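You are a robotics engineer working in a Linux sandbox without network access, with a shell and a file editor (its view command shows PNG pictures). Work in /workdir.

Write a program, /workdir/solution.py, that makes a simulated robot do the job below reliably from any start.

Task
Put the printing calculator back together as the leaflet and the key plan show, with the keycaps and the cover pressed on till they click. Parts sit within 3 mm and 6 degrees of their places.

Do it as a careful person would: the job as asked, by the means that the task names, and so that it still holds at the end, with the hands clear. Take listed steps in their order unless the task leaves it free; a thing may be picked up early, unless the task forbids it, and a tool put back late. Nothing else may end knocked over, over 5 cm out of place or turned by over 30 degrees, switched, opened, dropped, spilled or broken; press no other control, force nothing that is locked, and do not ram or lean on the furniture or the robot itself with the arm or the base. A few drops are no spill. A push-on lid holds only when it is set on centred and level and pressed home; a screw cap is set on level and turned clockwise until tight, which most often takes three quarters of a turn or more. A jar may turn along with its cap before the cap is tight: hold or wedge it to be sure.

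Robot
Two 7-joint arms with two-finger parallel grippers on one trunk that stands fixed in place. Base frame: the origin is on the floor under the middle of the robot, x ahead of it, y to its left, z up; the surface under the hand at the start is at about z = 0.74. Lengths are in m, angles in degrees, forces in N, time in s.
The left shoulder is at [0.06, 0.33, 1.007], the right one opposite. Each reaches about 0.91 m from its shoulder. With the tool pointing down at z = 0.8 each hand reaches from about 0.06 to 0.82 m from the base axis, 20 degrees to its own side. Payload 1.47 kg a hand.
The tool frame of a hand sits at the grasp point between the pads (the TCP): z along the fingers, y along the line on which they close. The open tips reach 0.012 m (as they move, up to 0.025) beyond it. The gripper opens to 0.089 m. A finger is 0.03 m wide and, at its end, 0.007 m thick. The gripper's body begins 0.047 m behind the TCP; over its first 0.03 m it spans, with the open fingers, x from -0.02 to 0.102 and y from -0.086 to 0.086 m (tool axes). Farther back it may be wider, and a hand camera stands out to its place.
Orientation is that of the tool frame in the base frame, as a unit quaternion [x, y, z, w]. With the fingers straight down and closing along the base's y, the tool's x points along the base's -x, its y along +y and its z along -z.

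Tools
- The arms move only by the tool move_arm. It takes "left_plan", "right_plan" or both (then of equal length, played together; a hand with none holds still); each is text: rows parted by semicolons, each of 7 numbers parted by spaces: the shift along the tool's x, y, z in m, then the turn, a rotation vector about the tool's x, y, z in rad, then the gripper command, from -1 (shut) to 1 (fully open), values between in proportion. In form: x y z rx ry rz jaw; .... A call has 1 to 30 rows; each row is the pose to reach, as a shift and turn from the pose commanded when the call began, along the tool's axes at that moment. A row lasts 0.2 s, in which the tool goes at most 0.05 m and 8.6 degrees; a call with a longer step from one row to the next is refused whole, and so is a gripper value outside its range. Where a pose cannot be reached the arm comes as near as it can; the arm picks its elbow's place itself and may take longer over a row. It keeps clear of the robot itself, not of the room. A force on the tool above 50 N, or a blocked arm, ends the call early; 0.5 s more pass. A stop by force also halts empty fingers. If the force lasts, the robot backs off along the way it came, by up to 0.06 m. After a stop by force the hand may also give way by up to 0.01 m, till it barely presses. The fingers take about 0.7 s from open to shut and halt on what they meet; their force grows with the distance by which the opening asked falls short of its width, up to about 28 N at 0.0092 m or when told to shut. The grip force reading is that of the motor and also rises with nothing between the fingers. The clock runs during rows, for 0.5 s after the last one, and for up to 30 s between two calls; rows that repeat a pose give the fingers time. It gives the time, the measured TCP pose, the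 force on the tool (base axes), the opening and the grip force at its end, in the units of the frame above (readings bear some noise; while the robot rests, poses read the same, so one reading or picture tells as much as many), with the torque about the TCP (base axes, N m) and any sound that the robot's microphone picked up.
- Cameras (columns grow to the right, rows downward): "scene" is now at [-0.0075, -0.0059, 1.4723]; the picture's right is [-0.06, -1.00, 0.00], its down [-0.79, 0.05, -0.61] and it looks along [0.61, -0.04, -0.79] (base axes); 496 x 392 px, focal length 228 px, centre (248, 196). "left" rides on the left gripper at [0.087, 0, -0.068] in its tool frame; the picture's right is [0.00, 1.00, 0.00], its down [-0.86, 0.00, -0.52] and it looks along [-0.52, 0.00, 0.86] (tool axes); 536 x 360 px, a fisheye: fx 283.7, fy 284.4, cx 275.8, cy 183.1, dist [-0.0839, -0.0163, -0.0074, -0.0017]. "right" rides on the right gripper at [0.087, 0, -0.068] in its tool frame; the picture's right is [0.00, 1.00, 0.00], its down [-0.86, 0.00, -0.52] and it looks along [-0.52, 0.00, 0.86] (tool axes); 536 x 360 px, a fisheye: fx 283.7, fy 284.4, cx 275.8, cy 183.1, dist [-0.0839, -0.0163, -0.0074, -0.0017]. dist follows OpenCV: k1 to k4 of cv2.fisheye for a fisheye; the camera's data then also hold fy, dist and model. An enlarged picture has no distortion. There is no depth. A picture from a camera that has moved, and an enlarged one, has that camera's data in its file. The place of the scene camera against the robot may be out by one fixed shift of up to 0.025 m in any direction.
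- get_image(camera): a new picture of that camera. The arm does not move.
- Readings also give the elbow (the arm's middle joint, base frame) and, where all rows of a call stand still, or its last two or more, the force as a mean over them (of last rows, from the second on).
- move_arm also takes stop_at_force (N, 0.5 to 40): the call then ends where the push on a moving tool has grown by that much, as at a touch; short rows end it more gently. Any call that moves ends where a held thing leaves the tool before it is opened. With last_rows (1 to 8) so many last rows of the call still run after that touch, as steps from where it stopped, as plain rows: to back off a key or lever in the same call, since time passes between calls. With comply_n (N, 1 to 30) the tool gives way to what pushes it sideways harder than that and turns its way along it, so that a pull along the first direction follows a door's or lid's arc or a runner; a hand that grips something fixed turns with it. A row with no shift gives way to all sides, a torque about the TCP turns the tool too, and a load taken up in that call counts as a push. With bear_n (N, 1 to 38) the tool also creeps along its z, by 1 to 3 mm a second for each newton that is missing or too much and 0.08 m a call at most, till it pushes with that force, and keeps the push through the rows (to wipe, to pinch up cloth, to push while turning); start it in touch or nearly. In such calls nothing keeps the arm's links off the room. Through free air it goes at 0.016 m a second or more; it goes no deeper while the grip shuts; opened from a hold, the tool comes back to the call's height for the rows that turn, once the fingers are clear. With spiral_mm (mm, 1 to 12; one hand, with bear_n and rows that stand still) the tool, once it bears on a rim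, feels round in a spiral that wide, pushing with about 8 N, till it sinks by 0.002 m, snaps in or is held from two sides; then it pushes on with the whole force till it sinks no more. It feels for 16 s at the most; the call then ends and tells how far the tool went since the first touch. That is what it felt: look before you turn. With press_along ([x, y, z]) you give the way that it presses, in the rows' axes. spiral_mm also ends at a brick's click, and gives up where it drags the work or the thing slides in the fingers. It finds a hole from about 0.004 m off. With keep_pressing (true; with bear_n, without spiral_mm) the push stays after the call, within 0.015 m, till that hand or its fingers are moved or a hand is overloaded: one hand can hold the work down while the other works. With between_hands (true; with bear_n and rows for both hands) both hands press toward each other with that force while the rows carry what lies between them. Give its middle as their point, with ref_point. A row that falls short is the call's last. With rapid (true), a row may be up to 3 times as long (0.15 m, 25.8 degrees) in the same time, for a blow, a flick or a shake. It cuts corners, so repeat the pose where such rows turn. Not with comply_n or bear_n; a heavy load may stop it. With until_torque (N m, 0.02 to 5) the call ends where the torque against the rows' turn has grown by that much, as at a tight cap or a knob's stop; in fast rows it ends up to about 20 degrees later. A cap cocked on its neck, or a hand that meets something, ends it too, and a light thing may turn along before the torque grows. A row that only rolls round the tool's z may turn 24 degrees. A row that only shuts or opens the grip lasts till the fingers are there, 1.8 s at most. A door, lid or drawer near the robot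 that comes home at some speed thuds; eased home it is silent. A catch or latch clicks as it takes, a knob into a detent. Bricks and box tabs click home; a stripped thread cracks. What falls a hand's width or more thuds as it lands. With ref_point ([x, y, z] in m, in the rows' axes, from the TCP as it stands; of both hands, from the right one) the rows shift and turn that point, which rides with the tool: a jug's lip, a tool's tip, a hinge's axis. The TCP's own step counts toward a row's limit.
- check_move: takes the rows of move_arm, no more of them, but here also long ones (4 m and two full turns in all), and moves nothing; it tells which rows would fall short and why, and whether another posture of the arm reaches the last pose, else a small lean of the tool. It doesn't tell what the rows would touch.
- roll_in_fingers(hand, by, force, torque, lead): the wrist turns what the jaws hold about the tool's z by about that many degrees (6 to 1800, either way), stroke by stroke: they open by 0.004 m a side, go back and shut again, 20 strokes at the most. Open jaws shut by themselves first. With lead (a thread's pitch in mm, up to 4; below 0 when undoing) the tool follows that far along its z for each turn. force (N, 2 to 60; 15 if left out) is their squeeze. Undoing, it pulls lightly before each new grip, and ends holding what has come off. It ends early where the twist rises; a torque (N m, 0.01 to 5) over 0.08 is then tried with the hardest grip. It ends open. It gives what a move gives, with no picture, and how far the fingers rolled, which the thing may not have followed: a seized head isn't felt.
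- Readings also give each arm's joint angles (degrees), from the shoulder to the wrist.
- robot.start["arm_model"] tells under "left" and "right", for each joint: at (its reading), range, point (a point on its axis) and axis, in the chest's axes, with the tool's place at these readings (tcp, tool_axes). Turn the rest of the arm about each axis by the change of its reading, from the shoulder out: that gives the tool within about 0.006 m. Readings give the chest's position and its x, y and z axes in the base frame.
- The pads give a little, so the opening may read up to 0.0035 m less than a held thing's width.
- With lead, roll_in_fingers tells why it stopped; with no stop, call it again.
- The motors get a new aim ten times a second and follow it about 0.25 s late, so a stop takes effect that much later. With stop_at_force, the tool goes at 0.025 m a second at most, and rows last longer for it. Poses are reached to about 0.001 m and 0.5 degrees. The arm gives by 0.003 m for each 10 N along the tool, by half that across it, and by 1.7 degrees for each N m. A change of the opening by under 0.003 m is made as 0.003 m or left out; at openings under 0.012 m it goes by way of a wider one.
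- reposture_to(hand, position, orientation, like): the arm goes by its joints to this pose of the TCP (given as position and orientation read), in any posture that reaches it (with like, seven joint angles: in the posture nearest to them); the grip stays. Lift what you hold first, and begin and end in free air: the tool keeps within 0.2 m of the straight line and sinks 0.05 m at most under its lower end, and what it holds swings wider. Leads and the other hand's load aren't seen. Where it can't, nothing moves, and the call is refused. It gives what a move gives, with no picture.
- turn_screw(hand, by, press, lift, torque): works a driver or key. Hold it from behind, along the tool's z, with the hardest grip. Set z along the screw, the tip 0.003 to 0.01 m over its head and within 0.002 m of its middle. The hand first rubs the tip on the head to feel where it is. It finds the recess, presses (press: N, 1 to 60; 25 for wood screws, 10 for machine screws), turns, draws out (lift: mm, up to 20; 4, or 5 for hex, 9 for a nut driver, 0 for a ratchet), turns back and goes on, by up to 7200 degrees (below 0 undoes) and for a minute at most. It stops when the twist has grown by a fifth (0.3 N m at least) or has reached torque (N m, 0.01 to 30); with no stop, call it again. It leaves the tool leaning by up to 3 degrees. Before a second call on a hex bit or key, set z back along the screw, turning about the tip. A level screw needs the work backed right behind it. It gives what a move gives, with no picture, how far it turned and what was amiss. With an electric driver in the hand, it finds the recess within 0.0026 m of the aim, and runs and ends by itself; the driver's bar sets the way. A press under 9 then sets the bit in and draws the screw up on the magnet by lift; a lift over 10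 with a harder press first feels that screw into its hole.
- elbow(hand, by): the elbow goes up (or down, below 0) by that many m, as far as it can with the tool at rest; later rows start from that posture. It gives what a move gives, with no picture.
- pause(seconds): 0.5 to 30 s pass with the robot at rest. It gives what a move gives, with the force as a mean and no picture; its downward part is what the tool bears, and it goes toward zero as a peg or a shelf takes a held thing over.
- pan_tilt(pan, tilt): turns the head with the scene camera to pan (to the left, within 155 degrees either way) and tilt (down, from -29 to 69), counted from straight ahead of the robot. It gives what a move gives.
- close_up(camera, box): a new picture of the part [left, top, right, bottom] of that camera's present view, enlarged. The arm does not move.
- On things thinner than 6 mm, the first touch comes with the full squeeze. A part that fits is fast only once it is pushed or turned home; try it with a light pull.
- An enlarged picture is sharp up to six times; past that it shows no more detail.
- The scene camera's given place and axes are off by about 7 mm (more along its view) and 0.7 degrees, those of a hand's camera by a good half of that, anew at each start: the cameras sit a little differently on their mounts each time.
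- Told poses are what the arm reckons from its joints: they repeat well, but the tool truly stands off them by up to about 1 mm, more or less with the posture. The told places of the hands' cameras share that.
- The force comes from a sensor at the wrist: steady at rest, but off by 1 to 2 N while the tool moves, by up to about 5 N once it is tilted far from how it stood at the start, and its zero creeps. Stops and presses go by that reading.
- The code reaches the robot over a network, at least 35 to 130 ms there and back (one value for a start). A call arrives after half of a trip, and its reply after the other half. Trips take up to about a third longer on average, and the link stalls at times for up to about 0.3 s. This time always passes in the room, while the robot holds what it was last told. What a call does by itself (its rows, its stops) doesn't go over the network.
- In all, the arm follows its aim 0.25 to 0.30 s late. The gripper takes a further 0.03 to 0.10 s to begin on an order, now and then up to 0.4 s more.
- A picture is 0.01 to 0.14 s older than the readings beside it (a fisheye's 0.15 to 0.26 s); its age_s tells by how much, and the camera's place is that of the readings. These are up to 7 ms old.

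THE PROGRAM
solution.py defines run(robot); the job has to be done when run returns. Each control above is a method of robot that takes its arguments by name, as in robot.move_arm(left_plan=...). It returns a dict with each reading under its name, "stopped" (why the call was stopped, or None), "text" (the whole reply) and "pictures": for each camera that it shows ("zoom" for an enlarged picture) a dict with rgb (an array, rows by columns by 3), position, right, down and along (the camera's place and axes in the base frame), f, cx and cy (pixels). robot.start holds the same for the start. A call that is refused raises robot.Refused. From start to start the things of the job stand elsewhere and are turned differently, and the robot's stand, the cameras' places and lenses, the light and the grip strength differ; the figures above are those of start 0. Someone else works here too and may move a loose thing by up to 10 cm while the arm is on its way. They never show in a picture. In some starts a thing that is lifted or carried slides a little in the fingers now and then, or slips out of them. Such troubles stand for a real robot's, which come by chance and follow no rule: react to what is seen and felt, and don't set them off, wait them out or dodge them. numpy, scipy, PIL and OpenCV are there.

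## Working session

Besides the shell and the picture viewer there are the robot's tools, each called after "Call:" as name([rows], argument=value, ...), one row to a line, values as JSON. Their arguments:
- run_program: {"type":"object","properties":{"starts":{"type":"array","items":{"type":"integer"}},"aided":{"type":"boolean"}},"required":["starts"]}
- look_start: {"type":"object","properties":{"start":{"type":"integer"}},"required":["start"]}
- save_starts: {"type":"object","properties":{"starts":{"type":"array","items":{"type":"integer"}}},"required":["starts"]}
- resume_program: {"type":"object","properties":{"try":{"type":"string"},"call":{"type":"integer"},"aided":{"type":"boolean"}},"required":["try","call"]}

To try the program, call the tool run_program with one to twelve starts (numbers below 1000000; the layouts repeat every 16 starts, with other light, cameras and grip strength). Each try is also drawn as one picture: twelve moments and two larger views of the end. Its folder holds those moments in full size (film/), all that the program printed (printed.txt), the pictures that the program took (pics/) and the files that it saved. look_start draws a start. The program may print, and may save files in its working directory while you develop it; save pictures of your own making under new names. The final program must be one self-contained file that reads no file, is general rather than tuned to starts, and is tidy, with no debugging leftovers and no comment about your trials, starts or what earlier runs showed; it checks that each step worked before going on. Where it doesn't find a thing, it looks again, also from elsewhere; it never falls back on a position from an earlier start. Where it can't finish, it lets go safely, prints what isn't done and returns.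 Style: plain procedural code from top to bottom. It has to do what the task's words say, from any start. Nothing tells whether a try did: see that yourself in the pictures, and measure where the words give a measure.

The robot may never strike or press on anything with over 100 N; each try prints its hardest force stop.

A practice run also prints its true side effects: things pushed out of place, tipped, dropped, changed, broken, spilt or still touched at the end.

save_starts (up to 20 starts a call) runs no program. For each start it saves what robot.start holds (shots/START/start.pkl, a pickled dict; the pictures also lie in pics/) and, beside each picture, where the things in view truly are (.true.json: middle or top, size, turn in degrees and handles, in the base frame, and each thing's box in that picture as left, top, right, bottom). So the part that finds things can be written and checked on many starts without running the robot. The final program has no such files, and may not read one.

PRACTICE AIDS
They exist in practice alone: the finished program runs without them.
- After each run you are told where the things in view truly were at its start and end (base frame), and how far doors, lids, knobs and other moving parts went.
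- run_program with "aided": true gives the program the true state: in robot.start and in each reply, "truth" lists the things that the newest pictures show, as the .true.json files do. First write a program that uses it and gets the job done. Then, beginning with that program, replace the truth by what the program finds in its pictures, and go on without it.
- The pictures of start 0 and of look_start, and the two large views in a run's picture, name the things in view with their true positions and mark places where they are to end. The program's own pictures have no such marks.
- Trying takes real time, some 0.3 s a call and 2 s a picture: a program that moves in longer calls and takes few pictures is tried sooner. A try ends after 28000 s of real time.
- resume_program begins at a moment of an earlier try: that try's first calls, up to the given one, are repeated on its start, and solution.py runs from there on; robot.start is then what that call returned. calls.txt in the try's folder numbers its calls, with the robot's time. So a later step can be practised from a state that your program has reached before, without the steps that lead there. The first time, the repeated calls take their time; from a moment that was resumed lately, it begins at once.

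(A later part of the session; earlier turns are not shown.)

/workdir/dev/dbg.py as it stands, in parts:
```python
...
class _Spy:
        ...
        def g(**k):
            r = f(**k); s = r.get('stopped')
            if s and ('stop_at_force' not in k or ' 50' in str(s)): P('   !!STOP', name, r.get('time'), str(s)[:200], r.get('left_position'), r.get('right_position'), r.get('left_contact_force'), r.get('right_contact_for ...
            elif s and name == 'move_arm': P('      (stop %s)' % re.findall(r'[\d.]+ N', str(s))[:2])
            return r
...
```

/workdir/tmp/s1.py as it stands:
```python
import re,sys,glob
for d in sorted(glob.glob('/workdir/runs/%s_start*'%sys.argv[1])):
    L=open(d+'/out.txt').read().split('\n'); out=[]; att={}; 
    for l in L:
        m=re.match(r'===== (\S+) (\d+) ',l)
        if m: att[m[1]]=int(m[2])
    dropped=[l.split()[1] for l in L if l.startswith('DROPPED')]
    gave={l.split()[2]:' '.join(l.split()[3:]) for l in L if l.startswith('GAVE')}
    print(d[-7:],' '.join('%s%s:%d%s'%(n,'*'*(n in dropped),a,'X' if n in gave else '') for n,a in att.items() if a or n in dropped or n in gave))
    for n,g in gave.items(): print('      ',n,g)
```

```bash
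cd /workdir; python tmp/s1.py 025; sed -n '/===== platen 0/,$p' runs/025_start78/out.txt | grep -v '\[#' | cut -c1-190 | head -90
```

```text
start74 7:1
start75 
start76 7:1
start77 1:3
start78 platen:9
start79 7:1
start81 cover:1
start86 
start95 
===== platen 0 186.9
   plan platen right cost 3.7 [-16.02   0.    24.46   0.   170.     0.  ] [466.  20.] [588.  55.] [615.36 -36.32 783.6 ]
   spotted 0.8703888654708862
   located platen 1 share 0.87 [ 581.91 -289.08  753.61    0.74   -4.19   26.02] off [ 0.12 -0.14  1.3 ] up [ 0.07 -0.    1.  ]
   down short -0.1 r t 200.3 err [-0.12 -0.03 -0.08] 0.17 F [0.5, 0.4, 0.0] gap 0.0236    q 
   shut r t 201.5 err [-0.12  0.07 -0.18] 0.17 F [0.3, 0.3, 0.2] gap 0.0148    q 
   lifted r t 204.4 err [-0.12  0.07  0.72] 0.17 F [0.4, 0.2, -0.2] gap 0.0148    q 
   !!STOP reposture_to 207.5 stopped (right hand): the held thing left the tool; the commanded pose is now the measured one [0.2298, 0.5808, 1.0113] [0.6269, -0.0697, 0.9025] [-0.1, -0.3, -0
   arrived r t 207.5 err [0. 0. 0.] 0.00 F [0.3, -0.3, 0.5] gap 0.0 STOP   q 
      AT [626.9 -69.7 902.5] [29.7, 39.5, -4.0, 70.8, -4.4, 76.2, -47.7] stopped (right hand): the held thing left the tool; the commanded pose is now the measured one time: 207.5 | left_pos
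   put down r t 207.5 err [0. 0. 0.] 0.00 F [0.3, -0.3, 0.5] gap 0.0 STOP   q 
      AT [626.9 -69.7 902.5] [29.7, 39.5, -4.0, 70.8, -4.4, 76.2, -47.7] stopped (right hand): the held thing left the tool; the commanded pose is now the measured one time: 207.5 | left_pos
   FAILED platen
===== platen 1 207.5
   calculator found 0.9343891402714932
   rest 0.7269222736358643
survey: kept ['cover', 'roll', 'cartridge', '00', '.', '2', '9', '8', '1', '6', '7', '3', '4', '0', '5'] leads []
   on calculator platen [(0.67, [-24.0, 53.0, 43.0]), (0.52, [55.0, 19.0, 43.0]), (0.51, [-22.0, -41.0, 43.0]), (0.49, [30.0, -27.0, 43.0]), (0.38, [26.0, -78.0, 43.0])]
   calc share 0.83 change [-0.27 -0.09 -0.07  0.02 -0.03 -0.02]
   calc share 0.91 change [ 0.78 -0.29 -0.22 -0.04 -0.07  0.02]
   calc share 0.74 change [-0.24  0.76  0.18  0.04  0.06  0.06]
   calc share 0.74 change [-0.3  -0.28  0.1   0.05 -0.13  0.05]
   spotted 0.6658601760864258
   located platen 4 share 0.73 [639.07 -39.22 777.97  -0.33   0.32  93.32] off [ 1.23 -0.98 -5.03] up [-0.01  0.    1.  ]
   direct inf aside inf tumbled False
===== platen 2 250.2
   calculator found 0.930648769574944
   rest 0.7133278250694275
survey: kept ['cover', 'roll', 'cartridge', '00', '.', '2', '9', '8', '6', '7', '3', '4', '1', '0', '5'] leads [('platen', [639.0, -39.0])]
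   calc share 0.76 change [ 0.09 -0.06  0.07  0.05 -0.06 -0.06]
   calc share 0.92 change [ 0.38 -0.36 -0.34 -0.12  0.04 -0.04]
   calc share 0.71 change [0.   0.71 0.58 0.04 0.11 0.04]
   calc share 0.69 change [-0.3  -0.28 -0.16  0.05 -0.11  0.07]
   spotted 0.5857580155134201
   located platen 4 share 0.75 [639.02 -37.12 778.02   0.21  -0.19  93.6 ] off [-0.05  2.1   0.05] up [0. 0. 1.]
   direct inf aside inf tumbled False
===== platen 3 322.0
   calculator found 0.9261744966442953
   rest 0.7200098037719727
survey: kept ['cover', 'roll', 'cartridge', '00', '.', '2', '9', '8', '6', '7', '3', '1', '4', '0', '5'] leads [('platen', [639.0, -37.0])]
   calc share 0.76 change [-0.1   0.51 -0.1   0.02 -0.05 -0.08]
   calc share 0.90 change [ 0.7  -0.89 -0.38 -0.1   0.06 -0.01]
   calc share 0.71 change [-0.43  0.36  0.53  0.01  0.12  0.03]
   calc share 0.70 change [-0.37  0.1  -0.02  0.04 -0.12  0.04]
   spotted 0.6016532704234123
   located platen 4 share 0.59 [638.83 -36.95 777.93  -0.21   0.2   93.47] off [-0.19  0.16 -0.09] up [-0.  0.  1.]
   on calculator platen [(0.63, [-24.0, 53.0, 43.0]), (0.51, [55.0, 19.0, 43.0]), (0.51, [-22.0, -41.0, 43.0]), (0.49, [30.0, -27.0, 43.0]), (0.38, [48.0, -66.0, 43.0])]
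   calc share 0.83 change [-0.11 -0.23  0.02 -0.01  0.01 -0.09]
   calc share 0.93 change [ 1.01 -0.15 -0.42 -0.06 -0.02 -0.  ]
   calc share 0.75 change [-0.44  0.68  0.33  0.04  0.11  0.05]
   calc share 0.75 change [-0.43 -0.35  0.04  0.05 -0.1   0.04]
   spotted 0.6824041157960892
   located platen 4 share 0.73 [639.14 -39.24 778.11  -0.64   0.62  93.24] off [ 1.12 -1.13 -4.89] up [-0.01  0.    1.  ]
   direct inf aside inf tumbled False
===== platen 4 428.5
   calculator found 0.9362186788154897
   rest 0.718928337097168
survey: kept ['cover', 'roll', 'cartridge', '00', '.', '2', '9', '8', '6', '7', '3', '4', '1', '5', '0'] leads [('platen', [639.0, -39.0])]
   calc share 0.76 change [ 0.04 -0.01 -0.15  0.04 -0.05 -0.06]
   calc share 0.91 change [ 0.66 -0.59 -0.09 -0.1   0.04 -0.  ]
   calc share 0.71 change [-0.15  0.86  0.22  0.02  0.1   0.04]
   calc share 0.69 change [-0.53 -0.14 -0.11  0.06 -0.11  0.04]
   spotted 0.5958589464426041
   located platen 4 share 0.76 [639.15 -39.35 778.16  -0.61   0.58  93.59] off [ 0.01 -0.11  0.05] up [-0.01  0.    1.  ]
   direct inf aside inf tumbled False
===== platen 5 501.4
   calculator found 0.9328859060402684
   rest 0.721186101436615
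survey: kept ['cover', 'roll', 'cartridge', '00', '.', '2', '9', '8', '6', '7', '3', '1', '4', '5', '0'] leads [('platen', [639.0, -39.0])]
   calc share 0.76 change [-0.06 -0.41  0.27  0.03 -0.05 -0.07]
   calc share 0.91 change [ 0.5   0.01 -0.31 -0.11  0.03 -0.01]
   calc share 0.71 change [0.26 0.58 0.07 0.03 0.1  0.03]
   calc share 0.70 change [-0.79 -0.34  0.28  0.02 -0.11  0.12]
   spotted 0.6012748926877975
   located platen 4 share 0.75 [639.06 -39.27 778.62  -0.56   0.55  93.75] off [-0.09  0.08  0.46] up [-0.01  0.    1.  ]
   direct inf aside inf tumbled False
===== platen 6 571.3
   calculator found 0.927437641723356
   rest 0.7172741889953613
survey: kept ['cover', 'roll', 'cartridge', '00', '.', '2', '9', '8', '6', '7', '1', '4', '3', '5', '0'] leads [('platen', [639.0, -39.0])]
   calc share 0.74 change [-0.04 -0.1  -0.14  0.03 -0.04 -0.11]
   calc share 0.91 change [ 0.56 -0.15 -0.53 -0.1   0.06 -0.04]
   calc share 0.72 change [-0.04  0.6   0.44  0.04  0.11  0.06]
   calc share 0.71 change [-0.26 -0.49  0.09  0.04 -0.11  0.05]
   spotted 0.5962687134742737
   located platen 4 share 0.71 [639.19 -39.26 778.72  -1.25   1.19  93.66] off [0.13 0.01 0.1 ] up [-0.03  0.    1.  ]
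   direct inf aside inf tumbled False
===== platen 7 641.1
   calculator found 0.9328859060402684
   rest 0.7168595790863037
```

```bash
cd /workdir && sed -n '/===== 1 0/,/===== 2 0/p' runs/025_start77/out.txt | cut -c1-190 | head -90
```

```text
===== 1 0 617.4
   plan 1 right cost 1.5 [  -0.     -8.     22.58 -127.28  127.28    0.  ] [578.  49.] [418. -42.] [ 506.15 -138.77  787.51]
   spotted 1.0418314933776855
   located 1 1 share 0.94 [557.31  87.2  748.18  -0.04  -0.01 179.11] off [0.35 0.17 0.56] up [-0. -0.  1.]
      [#95 locate 1]
   read 1 0.95 facing [0.82]
   down short 0.2 r t 638.5 err [-0.13 -0.1   0.24] 0.15 F [0.6, 0.0, 0.3] gap 0.0259    q 
   shut r t 639.7 err [-0.13 -0.1   0.24] 0.15 F [0.4, 0.1, 0.2] gap 0.018    q 
   lifted r t 642.5 err [-0.23 -0.4   0.24] 0.09 F [0.4, 0.0, 0.0] gap 0.018    q 
   arrived r t 649.0 err [-0.14  0.24 -0.45] 0.14 F [0.6, 0.3, 0.3] gap 0.018    q 
   held 1 share 1.00 (0.0, 3.0) change [ 0.19  0.44  1.53 -0.02 -0.77  0.04]
      [#96 held 1]
   calc share 0.84 change [-0.07 -0.93  0.16  0.09  0.02  0.04]
      [#97 calc]
   held 1 share 1.00 (0.0, 0.0) change [ 1.15 -0.1  -0.66 -0.07  0.23  0.09]
      [#98 held 1]
   calc share 0.81 change [ 0.16 -0.18  0.11  0.06 -0.   -0.02]
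      [#99 calc]
   trial [0. 0.] short 1.2 r t 654.9 err [0.53 0.27 1.23] 0.42 F [0.3, 0.2, 2.8] gap 0.018    q 
   calc share 0.76 change [ 0.01  0.3  -0.06  0.   -0.03  0.02]
      [#100 calc]
      (stop [])
   press 20 at 3.4 r t 665.1 err [0. 0. 0.] 0.00 F [0.2, 0.0, 1.9] gap 0.0 STOP   q 
      (stop [])
   press 30 at 3.6 r t 669.2 err [0. 0. 0.] 0.00 F [0.1, -1.1, 2.4] gap 0.0 STOP   q 
      (stop [])
   press 40 at 1.1 r t 673.9 err [0. 0. 0.] 0.00 F [-1.3, -0.6, 3.3] gap 0.0 STOP   q 
   calculator found 0.8534653465346534
   rest 0.5946164727210999
survey: kept ['0', '3', '00', '2', '.'] leads []
      [#101 map]
   calc share 0.92 change [-0.33 -0.09  0.01 -0.05 -0.05 -0.04]
      [#102 calc]
      (stop [])
   press 20 at 0.6 r t 700.1 err [0. 0. 0.] 0.00 F [-1.0, -0.4, 1.9] gap 0.0 STOP   q 
      (stop [])
   press 30 at 0.8 r t 704.0 err [0. 0. 0.] 0.00 F [-0.9, -0.6, 2.1] gap 0.0 STOP   q 
      (stop [])
   press 40 at 0.7 r t 708.5 err [0. 0. 0.] 0.00 F [-1.7, -0.3, 4.2] gap 0.0 STOP   q 
   calc share 0.93 change [ 0.4   0.17  0.1  -0.07 -0.09  0.01]
      [#103 calc]
   seated 1 share 0.27 [-0.02  0.28 -0.15 -0.18 -0.02  0.12]
      [#104 seated 1]
   calc share 0.96 change [-0.08 -0.35 -0.42 -0.07  0.07 -0.09]
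      [#105 calc]
   seated 1 share 0.24 [ 0.05 -0.13 -0.    0.07  0.03 -0.08]
      [#106 seated 1]
   calc share 0.98 change [-0.    0.04  0.36  0.07 -0.03  0.12]
      [#107 calc]
   seated 1 share 0.26 [-0.09 -0.01  0.16 -0.11 -0.14 -0.08]
      [#108 seated 1]
   calc share 0.93 change [-0.03  0.19 -0.13  0.01 -0.01 -0.01]
      [#109 calc]
   seated 1 share 0.26 [-0.17 -0.39 -0.7   0.21 -0.13  0.2 ]
      [#110 seated 1]
   calc share 0.88 change [-0.15  0.12 -0.01 -0.02  0.09 -0.02]
      [#111 calc]
   seated 1 share 0.12 [-0.06 -0.07 -0.04  0.04 -0.07  0.1 ]
      [#112 seated 1]
   FAILED 1
===== 1 1 740.6
   calculator found 0.8376237623762376
   rest 0.6036908030509949
survey: kept ['0', '3', '00', '2', '.'] leads []
      [#113 map]
   on calculator cap [(0.71, [-49.0, -88.0, 42.0]), (0.65, [-75.0, 118.0, 43.0]), (0.43, [-83.0, 103.0, 43.0]), (0.29, [-57.0, 120.0, 43.0]), (0.24, [-70.0, 71.0, 42.0])]
      [#114 search]
   calc share 0.96 change [ 0.24 -0.24 -0.08 -0.06  0.05 -0.06]
      [#115 calc]
   calc share 0.98 change [ 0.07  0.04  0.1   0.07 -0.06  0.08]
      [#116 calc]
   calc share 0.93 change [-0.28  0.2   0.14  0.01 -0.02  0.01]
      [#117 calc]
   calc share 0.83 change [-0.08  0.08 -0.12 -0.02  0.08 -0.04]
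      [#118 calc]
   spotted 0.8218168318271637
   located cap 4 share 0.94 [ 522.35 -136.03  779.55   77.2    55.13   53.73] off [ 1.89 -1.38 -2.95] up [-0.02  1.   -0.  ]
      [#119 locate cap]
      [#120 locate cap]
      [#121 locate cap]
      [#122 locate cap]
   read 1 0.76 facing [ 0.03 -0.58  0.09  0.37]
   direct inf aside 5.456350385931803 tumbled True
   plan 1 right cost 5.5 [ 8.98 29.43  0.   89.75  7.85  7.85] [409.  50.] [524. -16.] [540.  80. 749.]
   located 1 1 share 1.00 [ 521.99 -135.51  779.99   77.42   54.65   54.28] off [-0.36  0.52  0.44] up [-0.  1. -0.]
      [#123 locate 1]
   read . 0.08 facing [0.01]
   down short -0.2 r t 807.4 err [ 0.11 -0.15 -0.19] 0.23 F [0.5, -0.1, 0.2] gap 0.0228    q 
   shut r t 808.6 err [-0.29  0.05 -0.09] 0.15 F [-1.1, 0.4, 0.4] gap 0.0149    q 
   lifted r t 811.5 err [-0.39 -0.35  0.41] 0.23 F [0.5, 0.0, 0.3] gap 0.0149    q 
```

```bash
cd /workdir && python tmp/v.py 3 520 025_start77:96,98,100,102,104,119 && cp tmp/a.png tmp/b.png; grep -n -A5 "located platen 4" runs/025_start78/out.txt | head -6; cat tmp/v.py; sed -n '/===== 1 1/,/===== 2 0/p' runs/025_start77/out.txt | grep -v '\[#' | cut -c1-170 | sed -n 14,80p
```

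```text
115:   located platen 4 share 0.73 [639.07 -39.22 777.97  -0.33   0.32  93.32] off [ 1.23 -0.98 -5.03] up [-0.01  0.    1.  ]
116-      [#25 locate platen]
117-      [#26 locate platen]
118-      [#27 locate platen]
119-      [#28 locate platen]
120-   direct inf aside inf tumbled False
# v.py cols size run:n,n,n run:n ...
exec(open('/workdir/tmp/base.py').read())
ims=[]
for a in sys.argv[3:]:
    r,ns=a.split(':'); V=views(r); ims+=[overlay(V[int(n)],int(sys.argv[2])) for n in ns.split(',')]
montage(ims,int(sys.argv[1]))
   plan 1 right cost 5.5 [ 8.98 29.43  0.   89.75  7.85  7.85] [409.  50.] [524. -16.] [540.  80. 749.]
   located 1 1 share 1.00 [ 521.99 -135.51  779.99   77.42   54.65   54.28] off [-0.36  0.52  0.44] up [-0.  1. -0.]
   read . 0.08 facing [0.01]
   down short -0.2 r t 807.4 err [ 0.11 -0.15 -0.19] 0.23 F [0.5, -0.1, 0.2] gap 0.0228    q 
   shut r t 808.6 err [-0.29  0.05 -0.09] 0.15 F [-1.1, 0.4, 0.4] gap 0.0149    q 
   lifted r t 811.5 err [-0.39 -0.35  0.41] 0.23 F [0.5, 0.0, 0.3] gap 0.0149    q 
   put down r t 817.2 err [ 0.12 -0.6  -0.75] 0.07 F [0.3, 0.1, 0.2] gap 0.0149    q 
      (stop [])
   set down r t 820.6 err [0. 0. 0.] 0.00 F [0.5, 0.1, 0.5] gap 0.0149 STOP   q 
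   spotted 0.9857736825942993
   located 1 1 share 0.99 [540.9   79.45 749.15  88.44  19.59  19.62] off [ 0.9  -0.55  0.15] up [0. 1. 0.]
   read . 0.16 facing [0.]
   direct inf aside 9.687338220078198 tumbled True
   plan 1 left cost 9.7 [  0.    20.74 -20.01  42.89 -42.89  82.39] [360. -59.] [390.  75.] [540.  80. 749.]
   spotted 0.9957892298698425
   located 1 1 share 0.95 [540.29  79.59 749.29  88.45  19.58  19.61] off [-0.61  0.14  0.13] up [ 0.  1. -0.]
   read 1 0.54 facing [0.08]
   down short 0.1 l t 847.7 err [-0.23 -0.22  0.07] 0.14 F [0.2, -0.2, -1.1] gap 0.0259    q 
   shut l t 849.0 err [-0.33 -0.22 -0.03] 0.14 F [0.3, -0.3, -1.0] gap 0.018    q 
   lifted l t 851.8 err [-0.33  0.58 -0.53] 0.14 F [0.2, -0.4, -1.2] gap 0.018    q 
   REFUSED [521.91  71.59 900.  ] [ 43.   9.   0. 129.   0.  27.  66.] [-21.5, 5.9, 43.8, 132.2, 50.0, 25.6, -86.2]
   put down l t 860.4 err [-0.01  0.21  0.19] 0.13 F [0.5, 0.8, -0.8] gap 0.018    q 
   set down l t 864.1 err [0.09 0.11 0.29] 0.13 F [0.7, 0.8, 1.0] gap 0.018    q 
   spotted 0.9772749543190002
   located 1 1 share 1.00 [540.06  80.15 749.15  55.4   87.44  87.48] off [0.06 0.15 0.15] up [0. 1. 0.]
   read 1 0.52 facing [0.07]
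   direct inf aside 13.646583085023504 tumbled True
   plan 1 left cost 13.6 [  0.    20.74  20.01  94.15 -94.15  49.01] [583.  46.] [316.  36.] [540.   80.  747.5]
   spotted 0.7657372355461121
   located 1 1 share 0.58 [541.42  80.45 748.84  55.39  87.43  87.48] off [ 1.36  0.3  -0.31] up [0. 1. 0.]
   read 1 0.97 facing [0.88]
===== 1 2 873.5
   calculator found 0.8475247524752475
   rest 0.5805631279945374
survey: kept ['0', '3', '00', '2', '.'] leads [('cap', [542.0, 80.0])]
   spotted 0.9820994138717651
   located cap 1 share 1.00 [540.04  80.65 749.01 -19.76  88.43  19.76] off [-2.46  0.15  1.51] up [-1.  0. -0.]
   read 00 0.30 facing [0.04]
   spotted 0.9716287851333618
   located cap 1 share 1.00 [540.72  80.63 749.21 -20.    88.37  20.02] off [-1.78  0.13  1.71] up [-1.  0.  0.]
   read 1 0.62 facing [0.21]
   spotted 1.0484540462493896
   located cap 1 share 1.00 [540.89  80.62 749.13 -19.48  88.47  19.45] off [-1.61  0.12  1.63] up [-1. -0. -0.]
   read 3 0.17 facing [0.59]
   spotted 0.8698375225067139
   located cap 1 share 0.87 [541.03  80.34 749.15 -19.91  88.37  19.9 ] off [-1.47 -0.16  1.65] up [-1. -0.  0.]
   read 1 0.84 facing [0.33]
   direct inf aside 15.651956063146216 tumbled True
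   plan 1 left cost 15.7 [  0.    20.74  20.01  94.15 -94.15  49.01] [584.  46.] [316.  37.] [540.   80.  747.5]
   spotted 0.8010991811752319
   located 1 1 share 0.55 [542.26  81.11 749.28  55.47  87.36  87.36] off [1.23 0.77 0.13] up [-0.  1.  0.]
   read 1 0.96 facing [0.88]
===== 1 3 918.0
   calculator found 0.8475247524752475
   rest 0.5860000848770142
survey: kept ['0', '3', '00', '2', '.'] leads [('cap', [542.0, 80.0])]
   spotted 1.0048733949661255
   located cap 1 share 1.00 [540.29  80.73 749.05 -19.82  88.4   19.82] off [-2.21  0.23  1.55] up [-1.  0.  0.]
   read 0 0.29 facing [0.04]
   spotted 1.0003914833068848
   located cap 1 share 1.00 [540.57  80.28 749.21 -20.33  88.31  20.34] off [-1.93 -0.22  1.71] up [-1.  0.  0.]
   read 1 0.61 facing [0.22]
   spotted 1.0478240251541138
   located cap 1 share 1.00 [540.68  80.43 749.13 -19.48  88.47  19.45] off [-1.82 -0.07  1.63] up [-1. -0. -0.]
   read 3 0.16 facing [0.59]
   spotted 0.8725347518920898
   located cap 1 share 0.83 [541.    80.44 749.12 -19.86  88.38  19.86] off [-1.5  -0.06  1.62] up [-1. -0.  0.]
```

View /workdir/tmp/b.png

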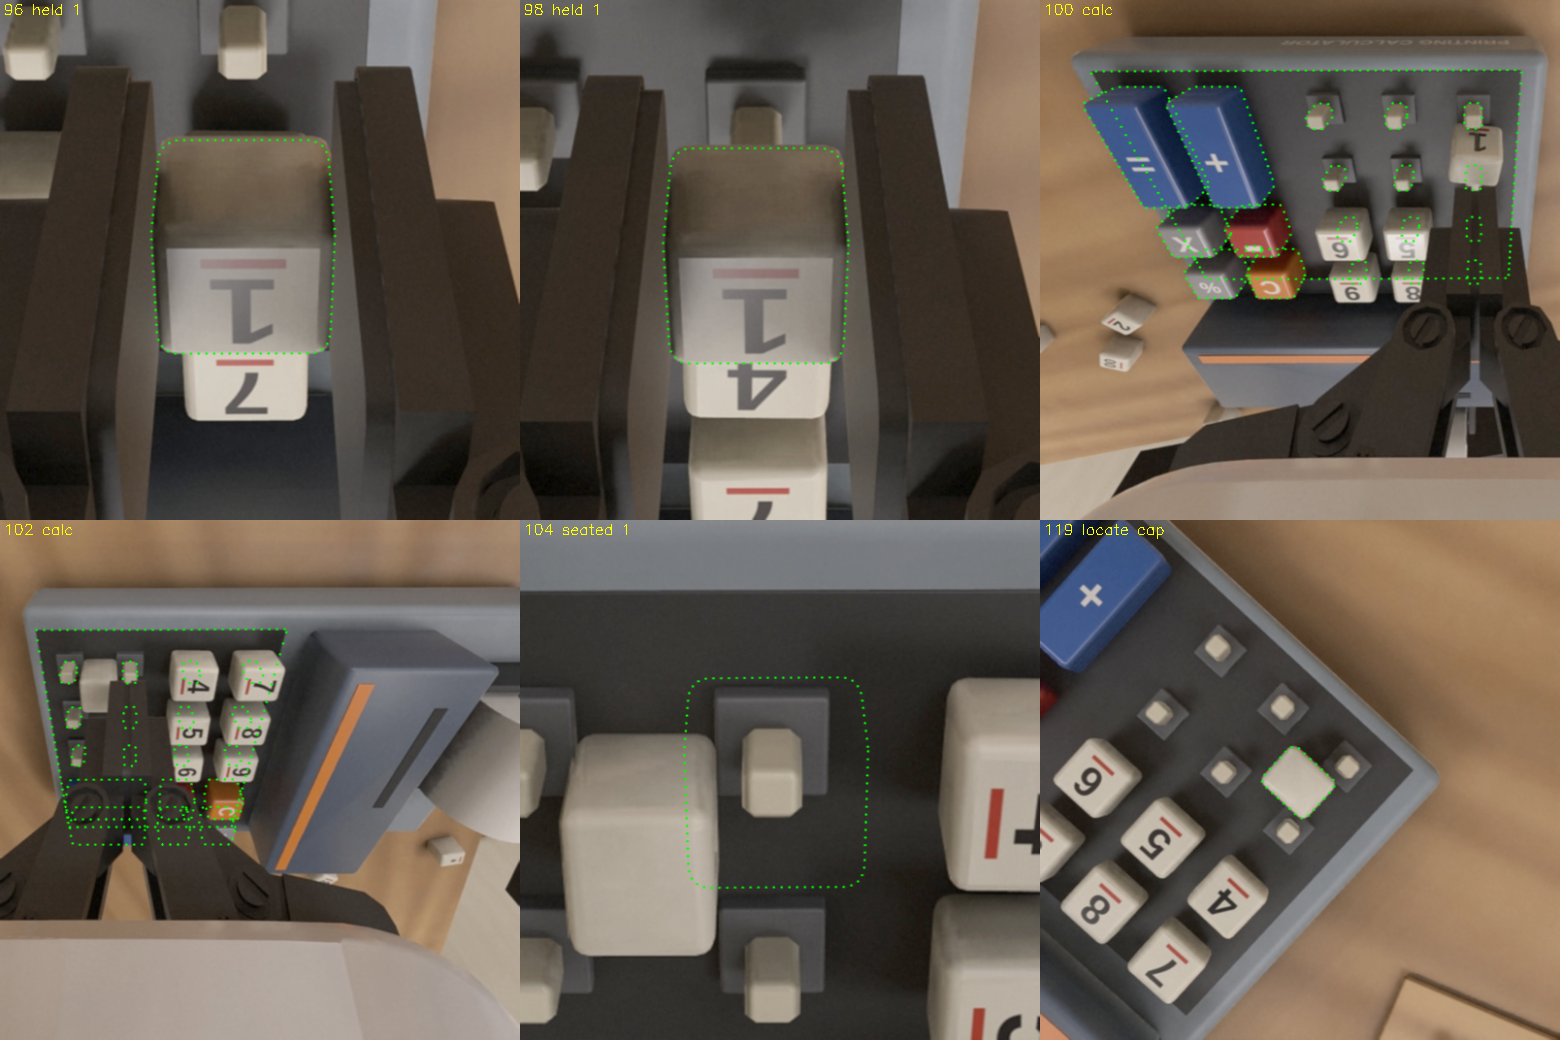

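```bash
cd /workdir && python tmp/v.py 2 700 025_start78:25,26,27,28 && python - <<'E'
import re,glob,numpy as np
rows=[]
for d in sorted(glob.glob('/workdir/runs/02[0125]_start*')):
    name=None; L=open(d+'/out.txt').read().split('\n')
    for i,l in enumerate(L):
        m=re.match(r'   plan (\S+) (\S+) cost (\S+) \[(.*?)\]',l)
        if m: name=m[1]; g=np.array(m[4].split(),float)
        m=re.match(r'   arrived .* F \[(.*?)\]',l)
        if m: f0=np.array(m[1].split(','),float)
        m=re.match(r'   trial .* short (\S+) .* F \[(.*?)\]',l)
        if m and name not in('platen','cover','roll','cartridge'):
            rows.append((d[-11:],name,np.hypot(*g[:2]),g[2],float(m[1]),float(m[2].split(',')[2])-f0[2],'STOP' in l))
A=np.array([r[2:] for r in rows],float); print(len(A))
ok=A[:,2]<2.3
print('short',np.percentile(A[ok,2],[0,1,10,50,90,99,100]),'dF',np.percentile(A[ok,3],[0,1,10,50,90,99,100]))
print('offset grips',np.histogram(A[ok,0],[0,2,5,7,9,12,20,40]))
for r in rows:
    if r[4]>0.9 or r[5]>1.2 or r[6]: print(r[0],r[1],np.round(r[2:6],1),r[6])
E
```

```text
404
short [-3.3 -2.4 -0.4  0.1  0.6  1.8  2.2] dF [-1.1   -0.752 -0.3    0.     0.4    1.764  5.6  ]
offset grips (array([250,  17,   0,  82,   0,   0,   0]), array([ 0,  2,  5,  7,  9, 12, 20, 40]))
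020_start57 4 [ 8.  22.6  3.1  0.1] True
020_start57 4 [ 8.  22.6  3.6  0.4] True
020_start57 4 [ 8.  22.6  3.8  0. ] True
020_start57 4 [ 8.  22.6  2.8  0.2] True
020_start57 4 [ 8.  22.6  3.5 -0.1] True
020_start57 4 [ 8.  22.6  3.3  0.2] True
020_start57 4 [ 8.  22.6  2.4  0.1] True
020_start57 4 [ 8.  22.6  4.4  0.4] True
020_start57 4 [ 8.  22.6  3.7  0.3] True
020_start57 4 [ 8.  22.6  4.1  0.2] True
020_start57 4 [ 8.  22.6  4.2  0.5] True
020_start57 4 [ 8.  22.6  4.3  0.7] True
020_start57 4 [ 8.  22.6  3.4 -0.1] True
020_start57 4 [ 8.  22.6  2.1 -0.3] True
020_start57 5 [ 0.  26.1  2.6  0.1] True
020_start57 5 [ 0.  26.1  3.4 -0.1] True
020_start57 1 [ 8.  22.6  3.6  0.6] True
020_start57 1 [ 8.  22.6  4.9  0.5] True
020_start57 1 [ 8.  22.6  3.1  0. ] True
020_start57 1 [ 8.  22.6  4.7  0.4] True
020_start57 1 [ 8.  22.6  3.8  0.6] True
020_start57 00 [ 0.  26.1  1.3  0.3] True
020_start62 7 [ 0.  22.6  2.1 -0.8] True
020_start62 5 [ 0.  26.1  0.3  1.4] False
020_start62 0 [ 8.  22.6  1.8  0. ] True
020_start65 1 [ 8.  22.6  3.6  0. ] True
020_start65 1 [ 8.  22.6  3.2 -0.1] True
020_start65 1 [ 8.  22.6  4.2  0.5] True
020_start65 1 [ 8.  22.6  2.9  0.1] True
020_start65 1 [ 8.  22.6  3.4 -0.2] True
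020_start65 1 [ 8.  22.6  4.2  0.4] True
020_start65 1 [ 8.  22.6  3.2  0. ] True
020_start65 1 [ 8.  22.6  4.3  0.2] True
020_start65 1 [ 8.  22.6  4.3  0.5] True
020_start65 1 [ 8.  22.6  4.4  0.4] True
020_start65 1 [ 8.  22.6  4.4  0.4] True
020_start65 1 [ 8.  22.6  4.6  0.5] True
020_start65 1 [ 8.  22.6  4.5  0.5] True
020_start65 1 [ 8.  22.6  3.4 -0.1] True
020_start65 . [ 0.  26.1  0.7  2.1] False
021_start54 9 [ 0.  26.1  2.3  8.2] False
021_start56 7 [ 0.  22.6  3.6  0.2] True
021_start56 7 [ 0.  22.6  3.2  9.2] False
021_start56 7 [ 0.  22.6  3.6  0.1] True
021_start59 1 [ 8.  22.6  3.5  0.4] True
021_start59 1 [ 8.  22.6  4.1  0. ] True
021_start60 4 [ 8.  22.6  3.5  0.2] True
021_start60 4 [ 8.  22.6  3.8  0.4] True
021_start60 1 [ 0.  26.1  3.5 -0.1] True
021_start60 1 [ 0.  26.1  3.7 -0.1] True
021_start60 1 [ 0.  26.1  4.4  0.2] True
021_start61 7 [ 0.  22.6  2.8  0.6] True
021_start61 7 [ 0.  22.6  3.8  0.5] True
021_start61 7 [ 0.  22.6  3.6  0.5] True
021_start61 4 [ 0.  26.1  2.6 -0.3] True
021_start61 4 [ 0.  26.1  3.7 -0.3] True
021_start61 4 [ 0.  26.1  2.9  0.4] True
021_start61 2 [ 0.  26.1  1.   0.6] False
021_start61 0 [ 8.  22.6  1.2  2.5] False
021_start62 3 [ 0.  26.1  1.8  0.4] True
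021_start63 4 [ 8.  22.6  2.4 -0.2] True
021_start63 6 [ 0.  26.1  3.   0.1] True
022_start67 4 [ 8.  22.6  1.2  0.4] False
022_start72 . [ 0.  26.1  1.2  0.7] True
025_start76 7 [ 0.  22.6  1.1 -0.1] False
025_start77 1 [ 8.  22.6  1.2  2.5] False
025_start86 9 [ 0.  26.1  2.2  5.6] False
025_start95 6 [ 0.  26.1  2.6  0.2] True
025_start95 6 [ 0.  26.1  2.6  0.6] True
```

View /workdir/tmp/a.png

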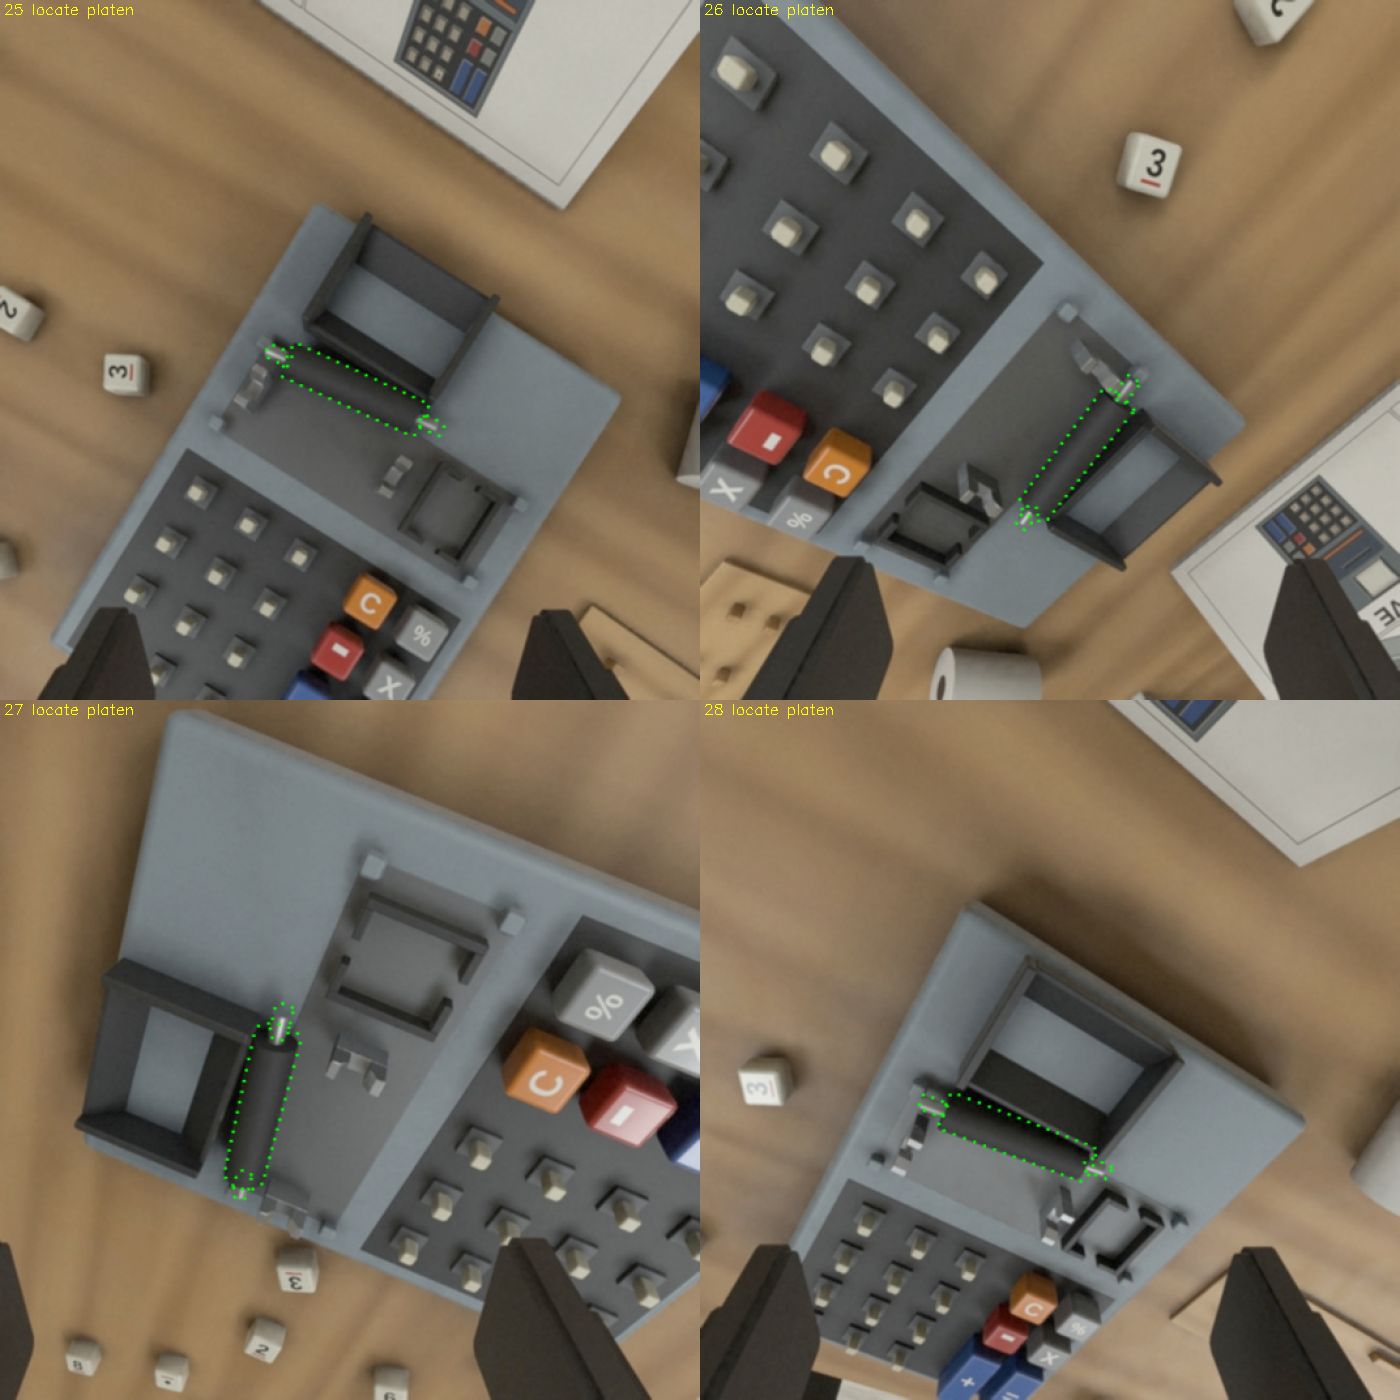

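```bash
cd /workdir && python - <<'E'
import re,glob,numpy as np,collections
S=collections.defaultdict(list); PR=collections.defaultdict(list)
for d in sorted(glob.glob('/workdir/runs/02[125]_start*')):
    for l in open(d+'/out.txt'):
        m=re.match(r'===== (\S+)',l)
        if m: cur=m[1]; k=0
        m=re.match(r'   seated (\S+) share (\S+) \[(.*)\]',l)
        if m:
            n=m[1] if m[1] in('platen','cover','roll','cartridge') else 'cap'
            v=np.array(m[3].split(),float); S[n,cur=='final'].append((float(m[2]),np.linalg.norm(v[:3]),np.linalg.norm(v[3:])))
        m=re.match(r'   press (\d+) at (\S+)(.*)',l)
        if m: PR['cover' if cur=='cover' else 'cap',int(m[1]),'snap' in m[3] or 'click' in m[3]].append(float(m[2]))
for k,v in S.items():
    v=np.array(v); print(k,len(v),'share',np.percentile(v[:,0],[0,2,10,50]).round(2),'dist',np.percentile(v[:,1],[50,90,100]).round(1),'ang',np.percentile(v[:,2],[50,90,100]).round(1))
for k in sorted(PR): print(k,len(PR[k]),np.percentile(PR[k],[0,10,50,90,100]).round(1))
E
```

```text
('platen', False) 26 share [0.64 0.64 0.66 0.7 ] dist [1.  1.9 2. ] ang [0.3 0.7 1.9]
('cartridge', False) 26 share [0.79 0.79 0.79 0.89] dist [1.  1.5 1.6] ang [1.2 1.7 1.8]
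('cover', False) 25 share [0.79 0.81 0.83 0.9 ] dist [0.8 1.1 1.3] ang [0.4 0.6 1. ]
('roll', False) 25 share [0.77 0.79 0.95 1.  ] dist [0.6 1.4 1.5] ang [0.2 0.3 0.5]
('cap', False) 305 share [0.12 1.   1.   1.  ] dist [0.4 0.6 0.8] ang [0.3 0.8 2.5]
('cover', True) 25 share [0.89 0.89 0.89 0.92] dist [1.  1.4 1.7] ang [0.2 0.4 0.5]
('roll', True) 25 share [0.85 0.89 1.   1.  ] dist [0.8 1.5 1.7] ang [0.2 0.4 1.7]
('cap', True) 300 share [1. 1. 1. 1.] dist [0.2 0.4 0.7] ang [0.2 0.8 2.5]
('cap', 20, False) 117 [0.  0.7 1.8 2.5 3.4]
('cap', 20, True) 186 [-1.9 -0.1  0.7  1.6  2.6]
('cap', 30, False) 3 [0.8 1.  1.9 3.3 3.6]
('cap', 30, True) 114 [-1.3 -0.5  0.6  1.4  2.2]
('cap', 40, False) 3 [0.7 0.7 0.7 1.  1.1]
('cover', 20, False) 8 [0.6 0.9 1.2 1.9 1.9]
('cover', 20, True) 17 [-1.  -0.4  0.1  0.8  1. ]
('cover', 30, True) 8 [-0.6 -0.2  0.   0.6  0.8]
```

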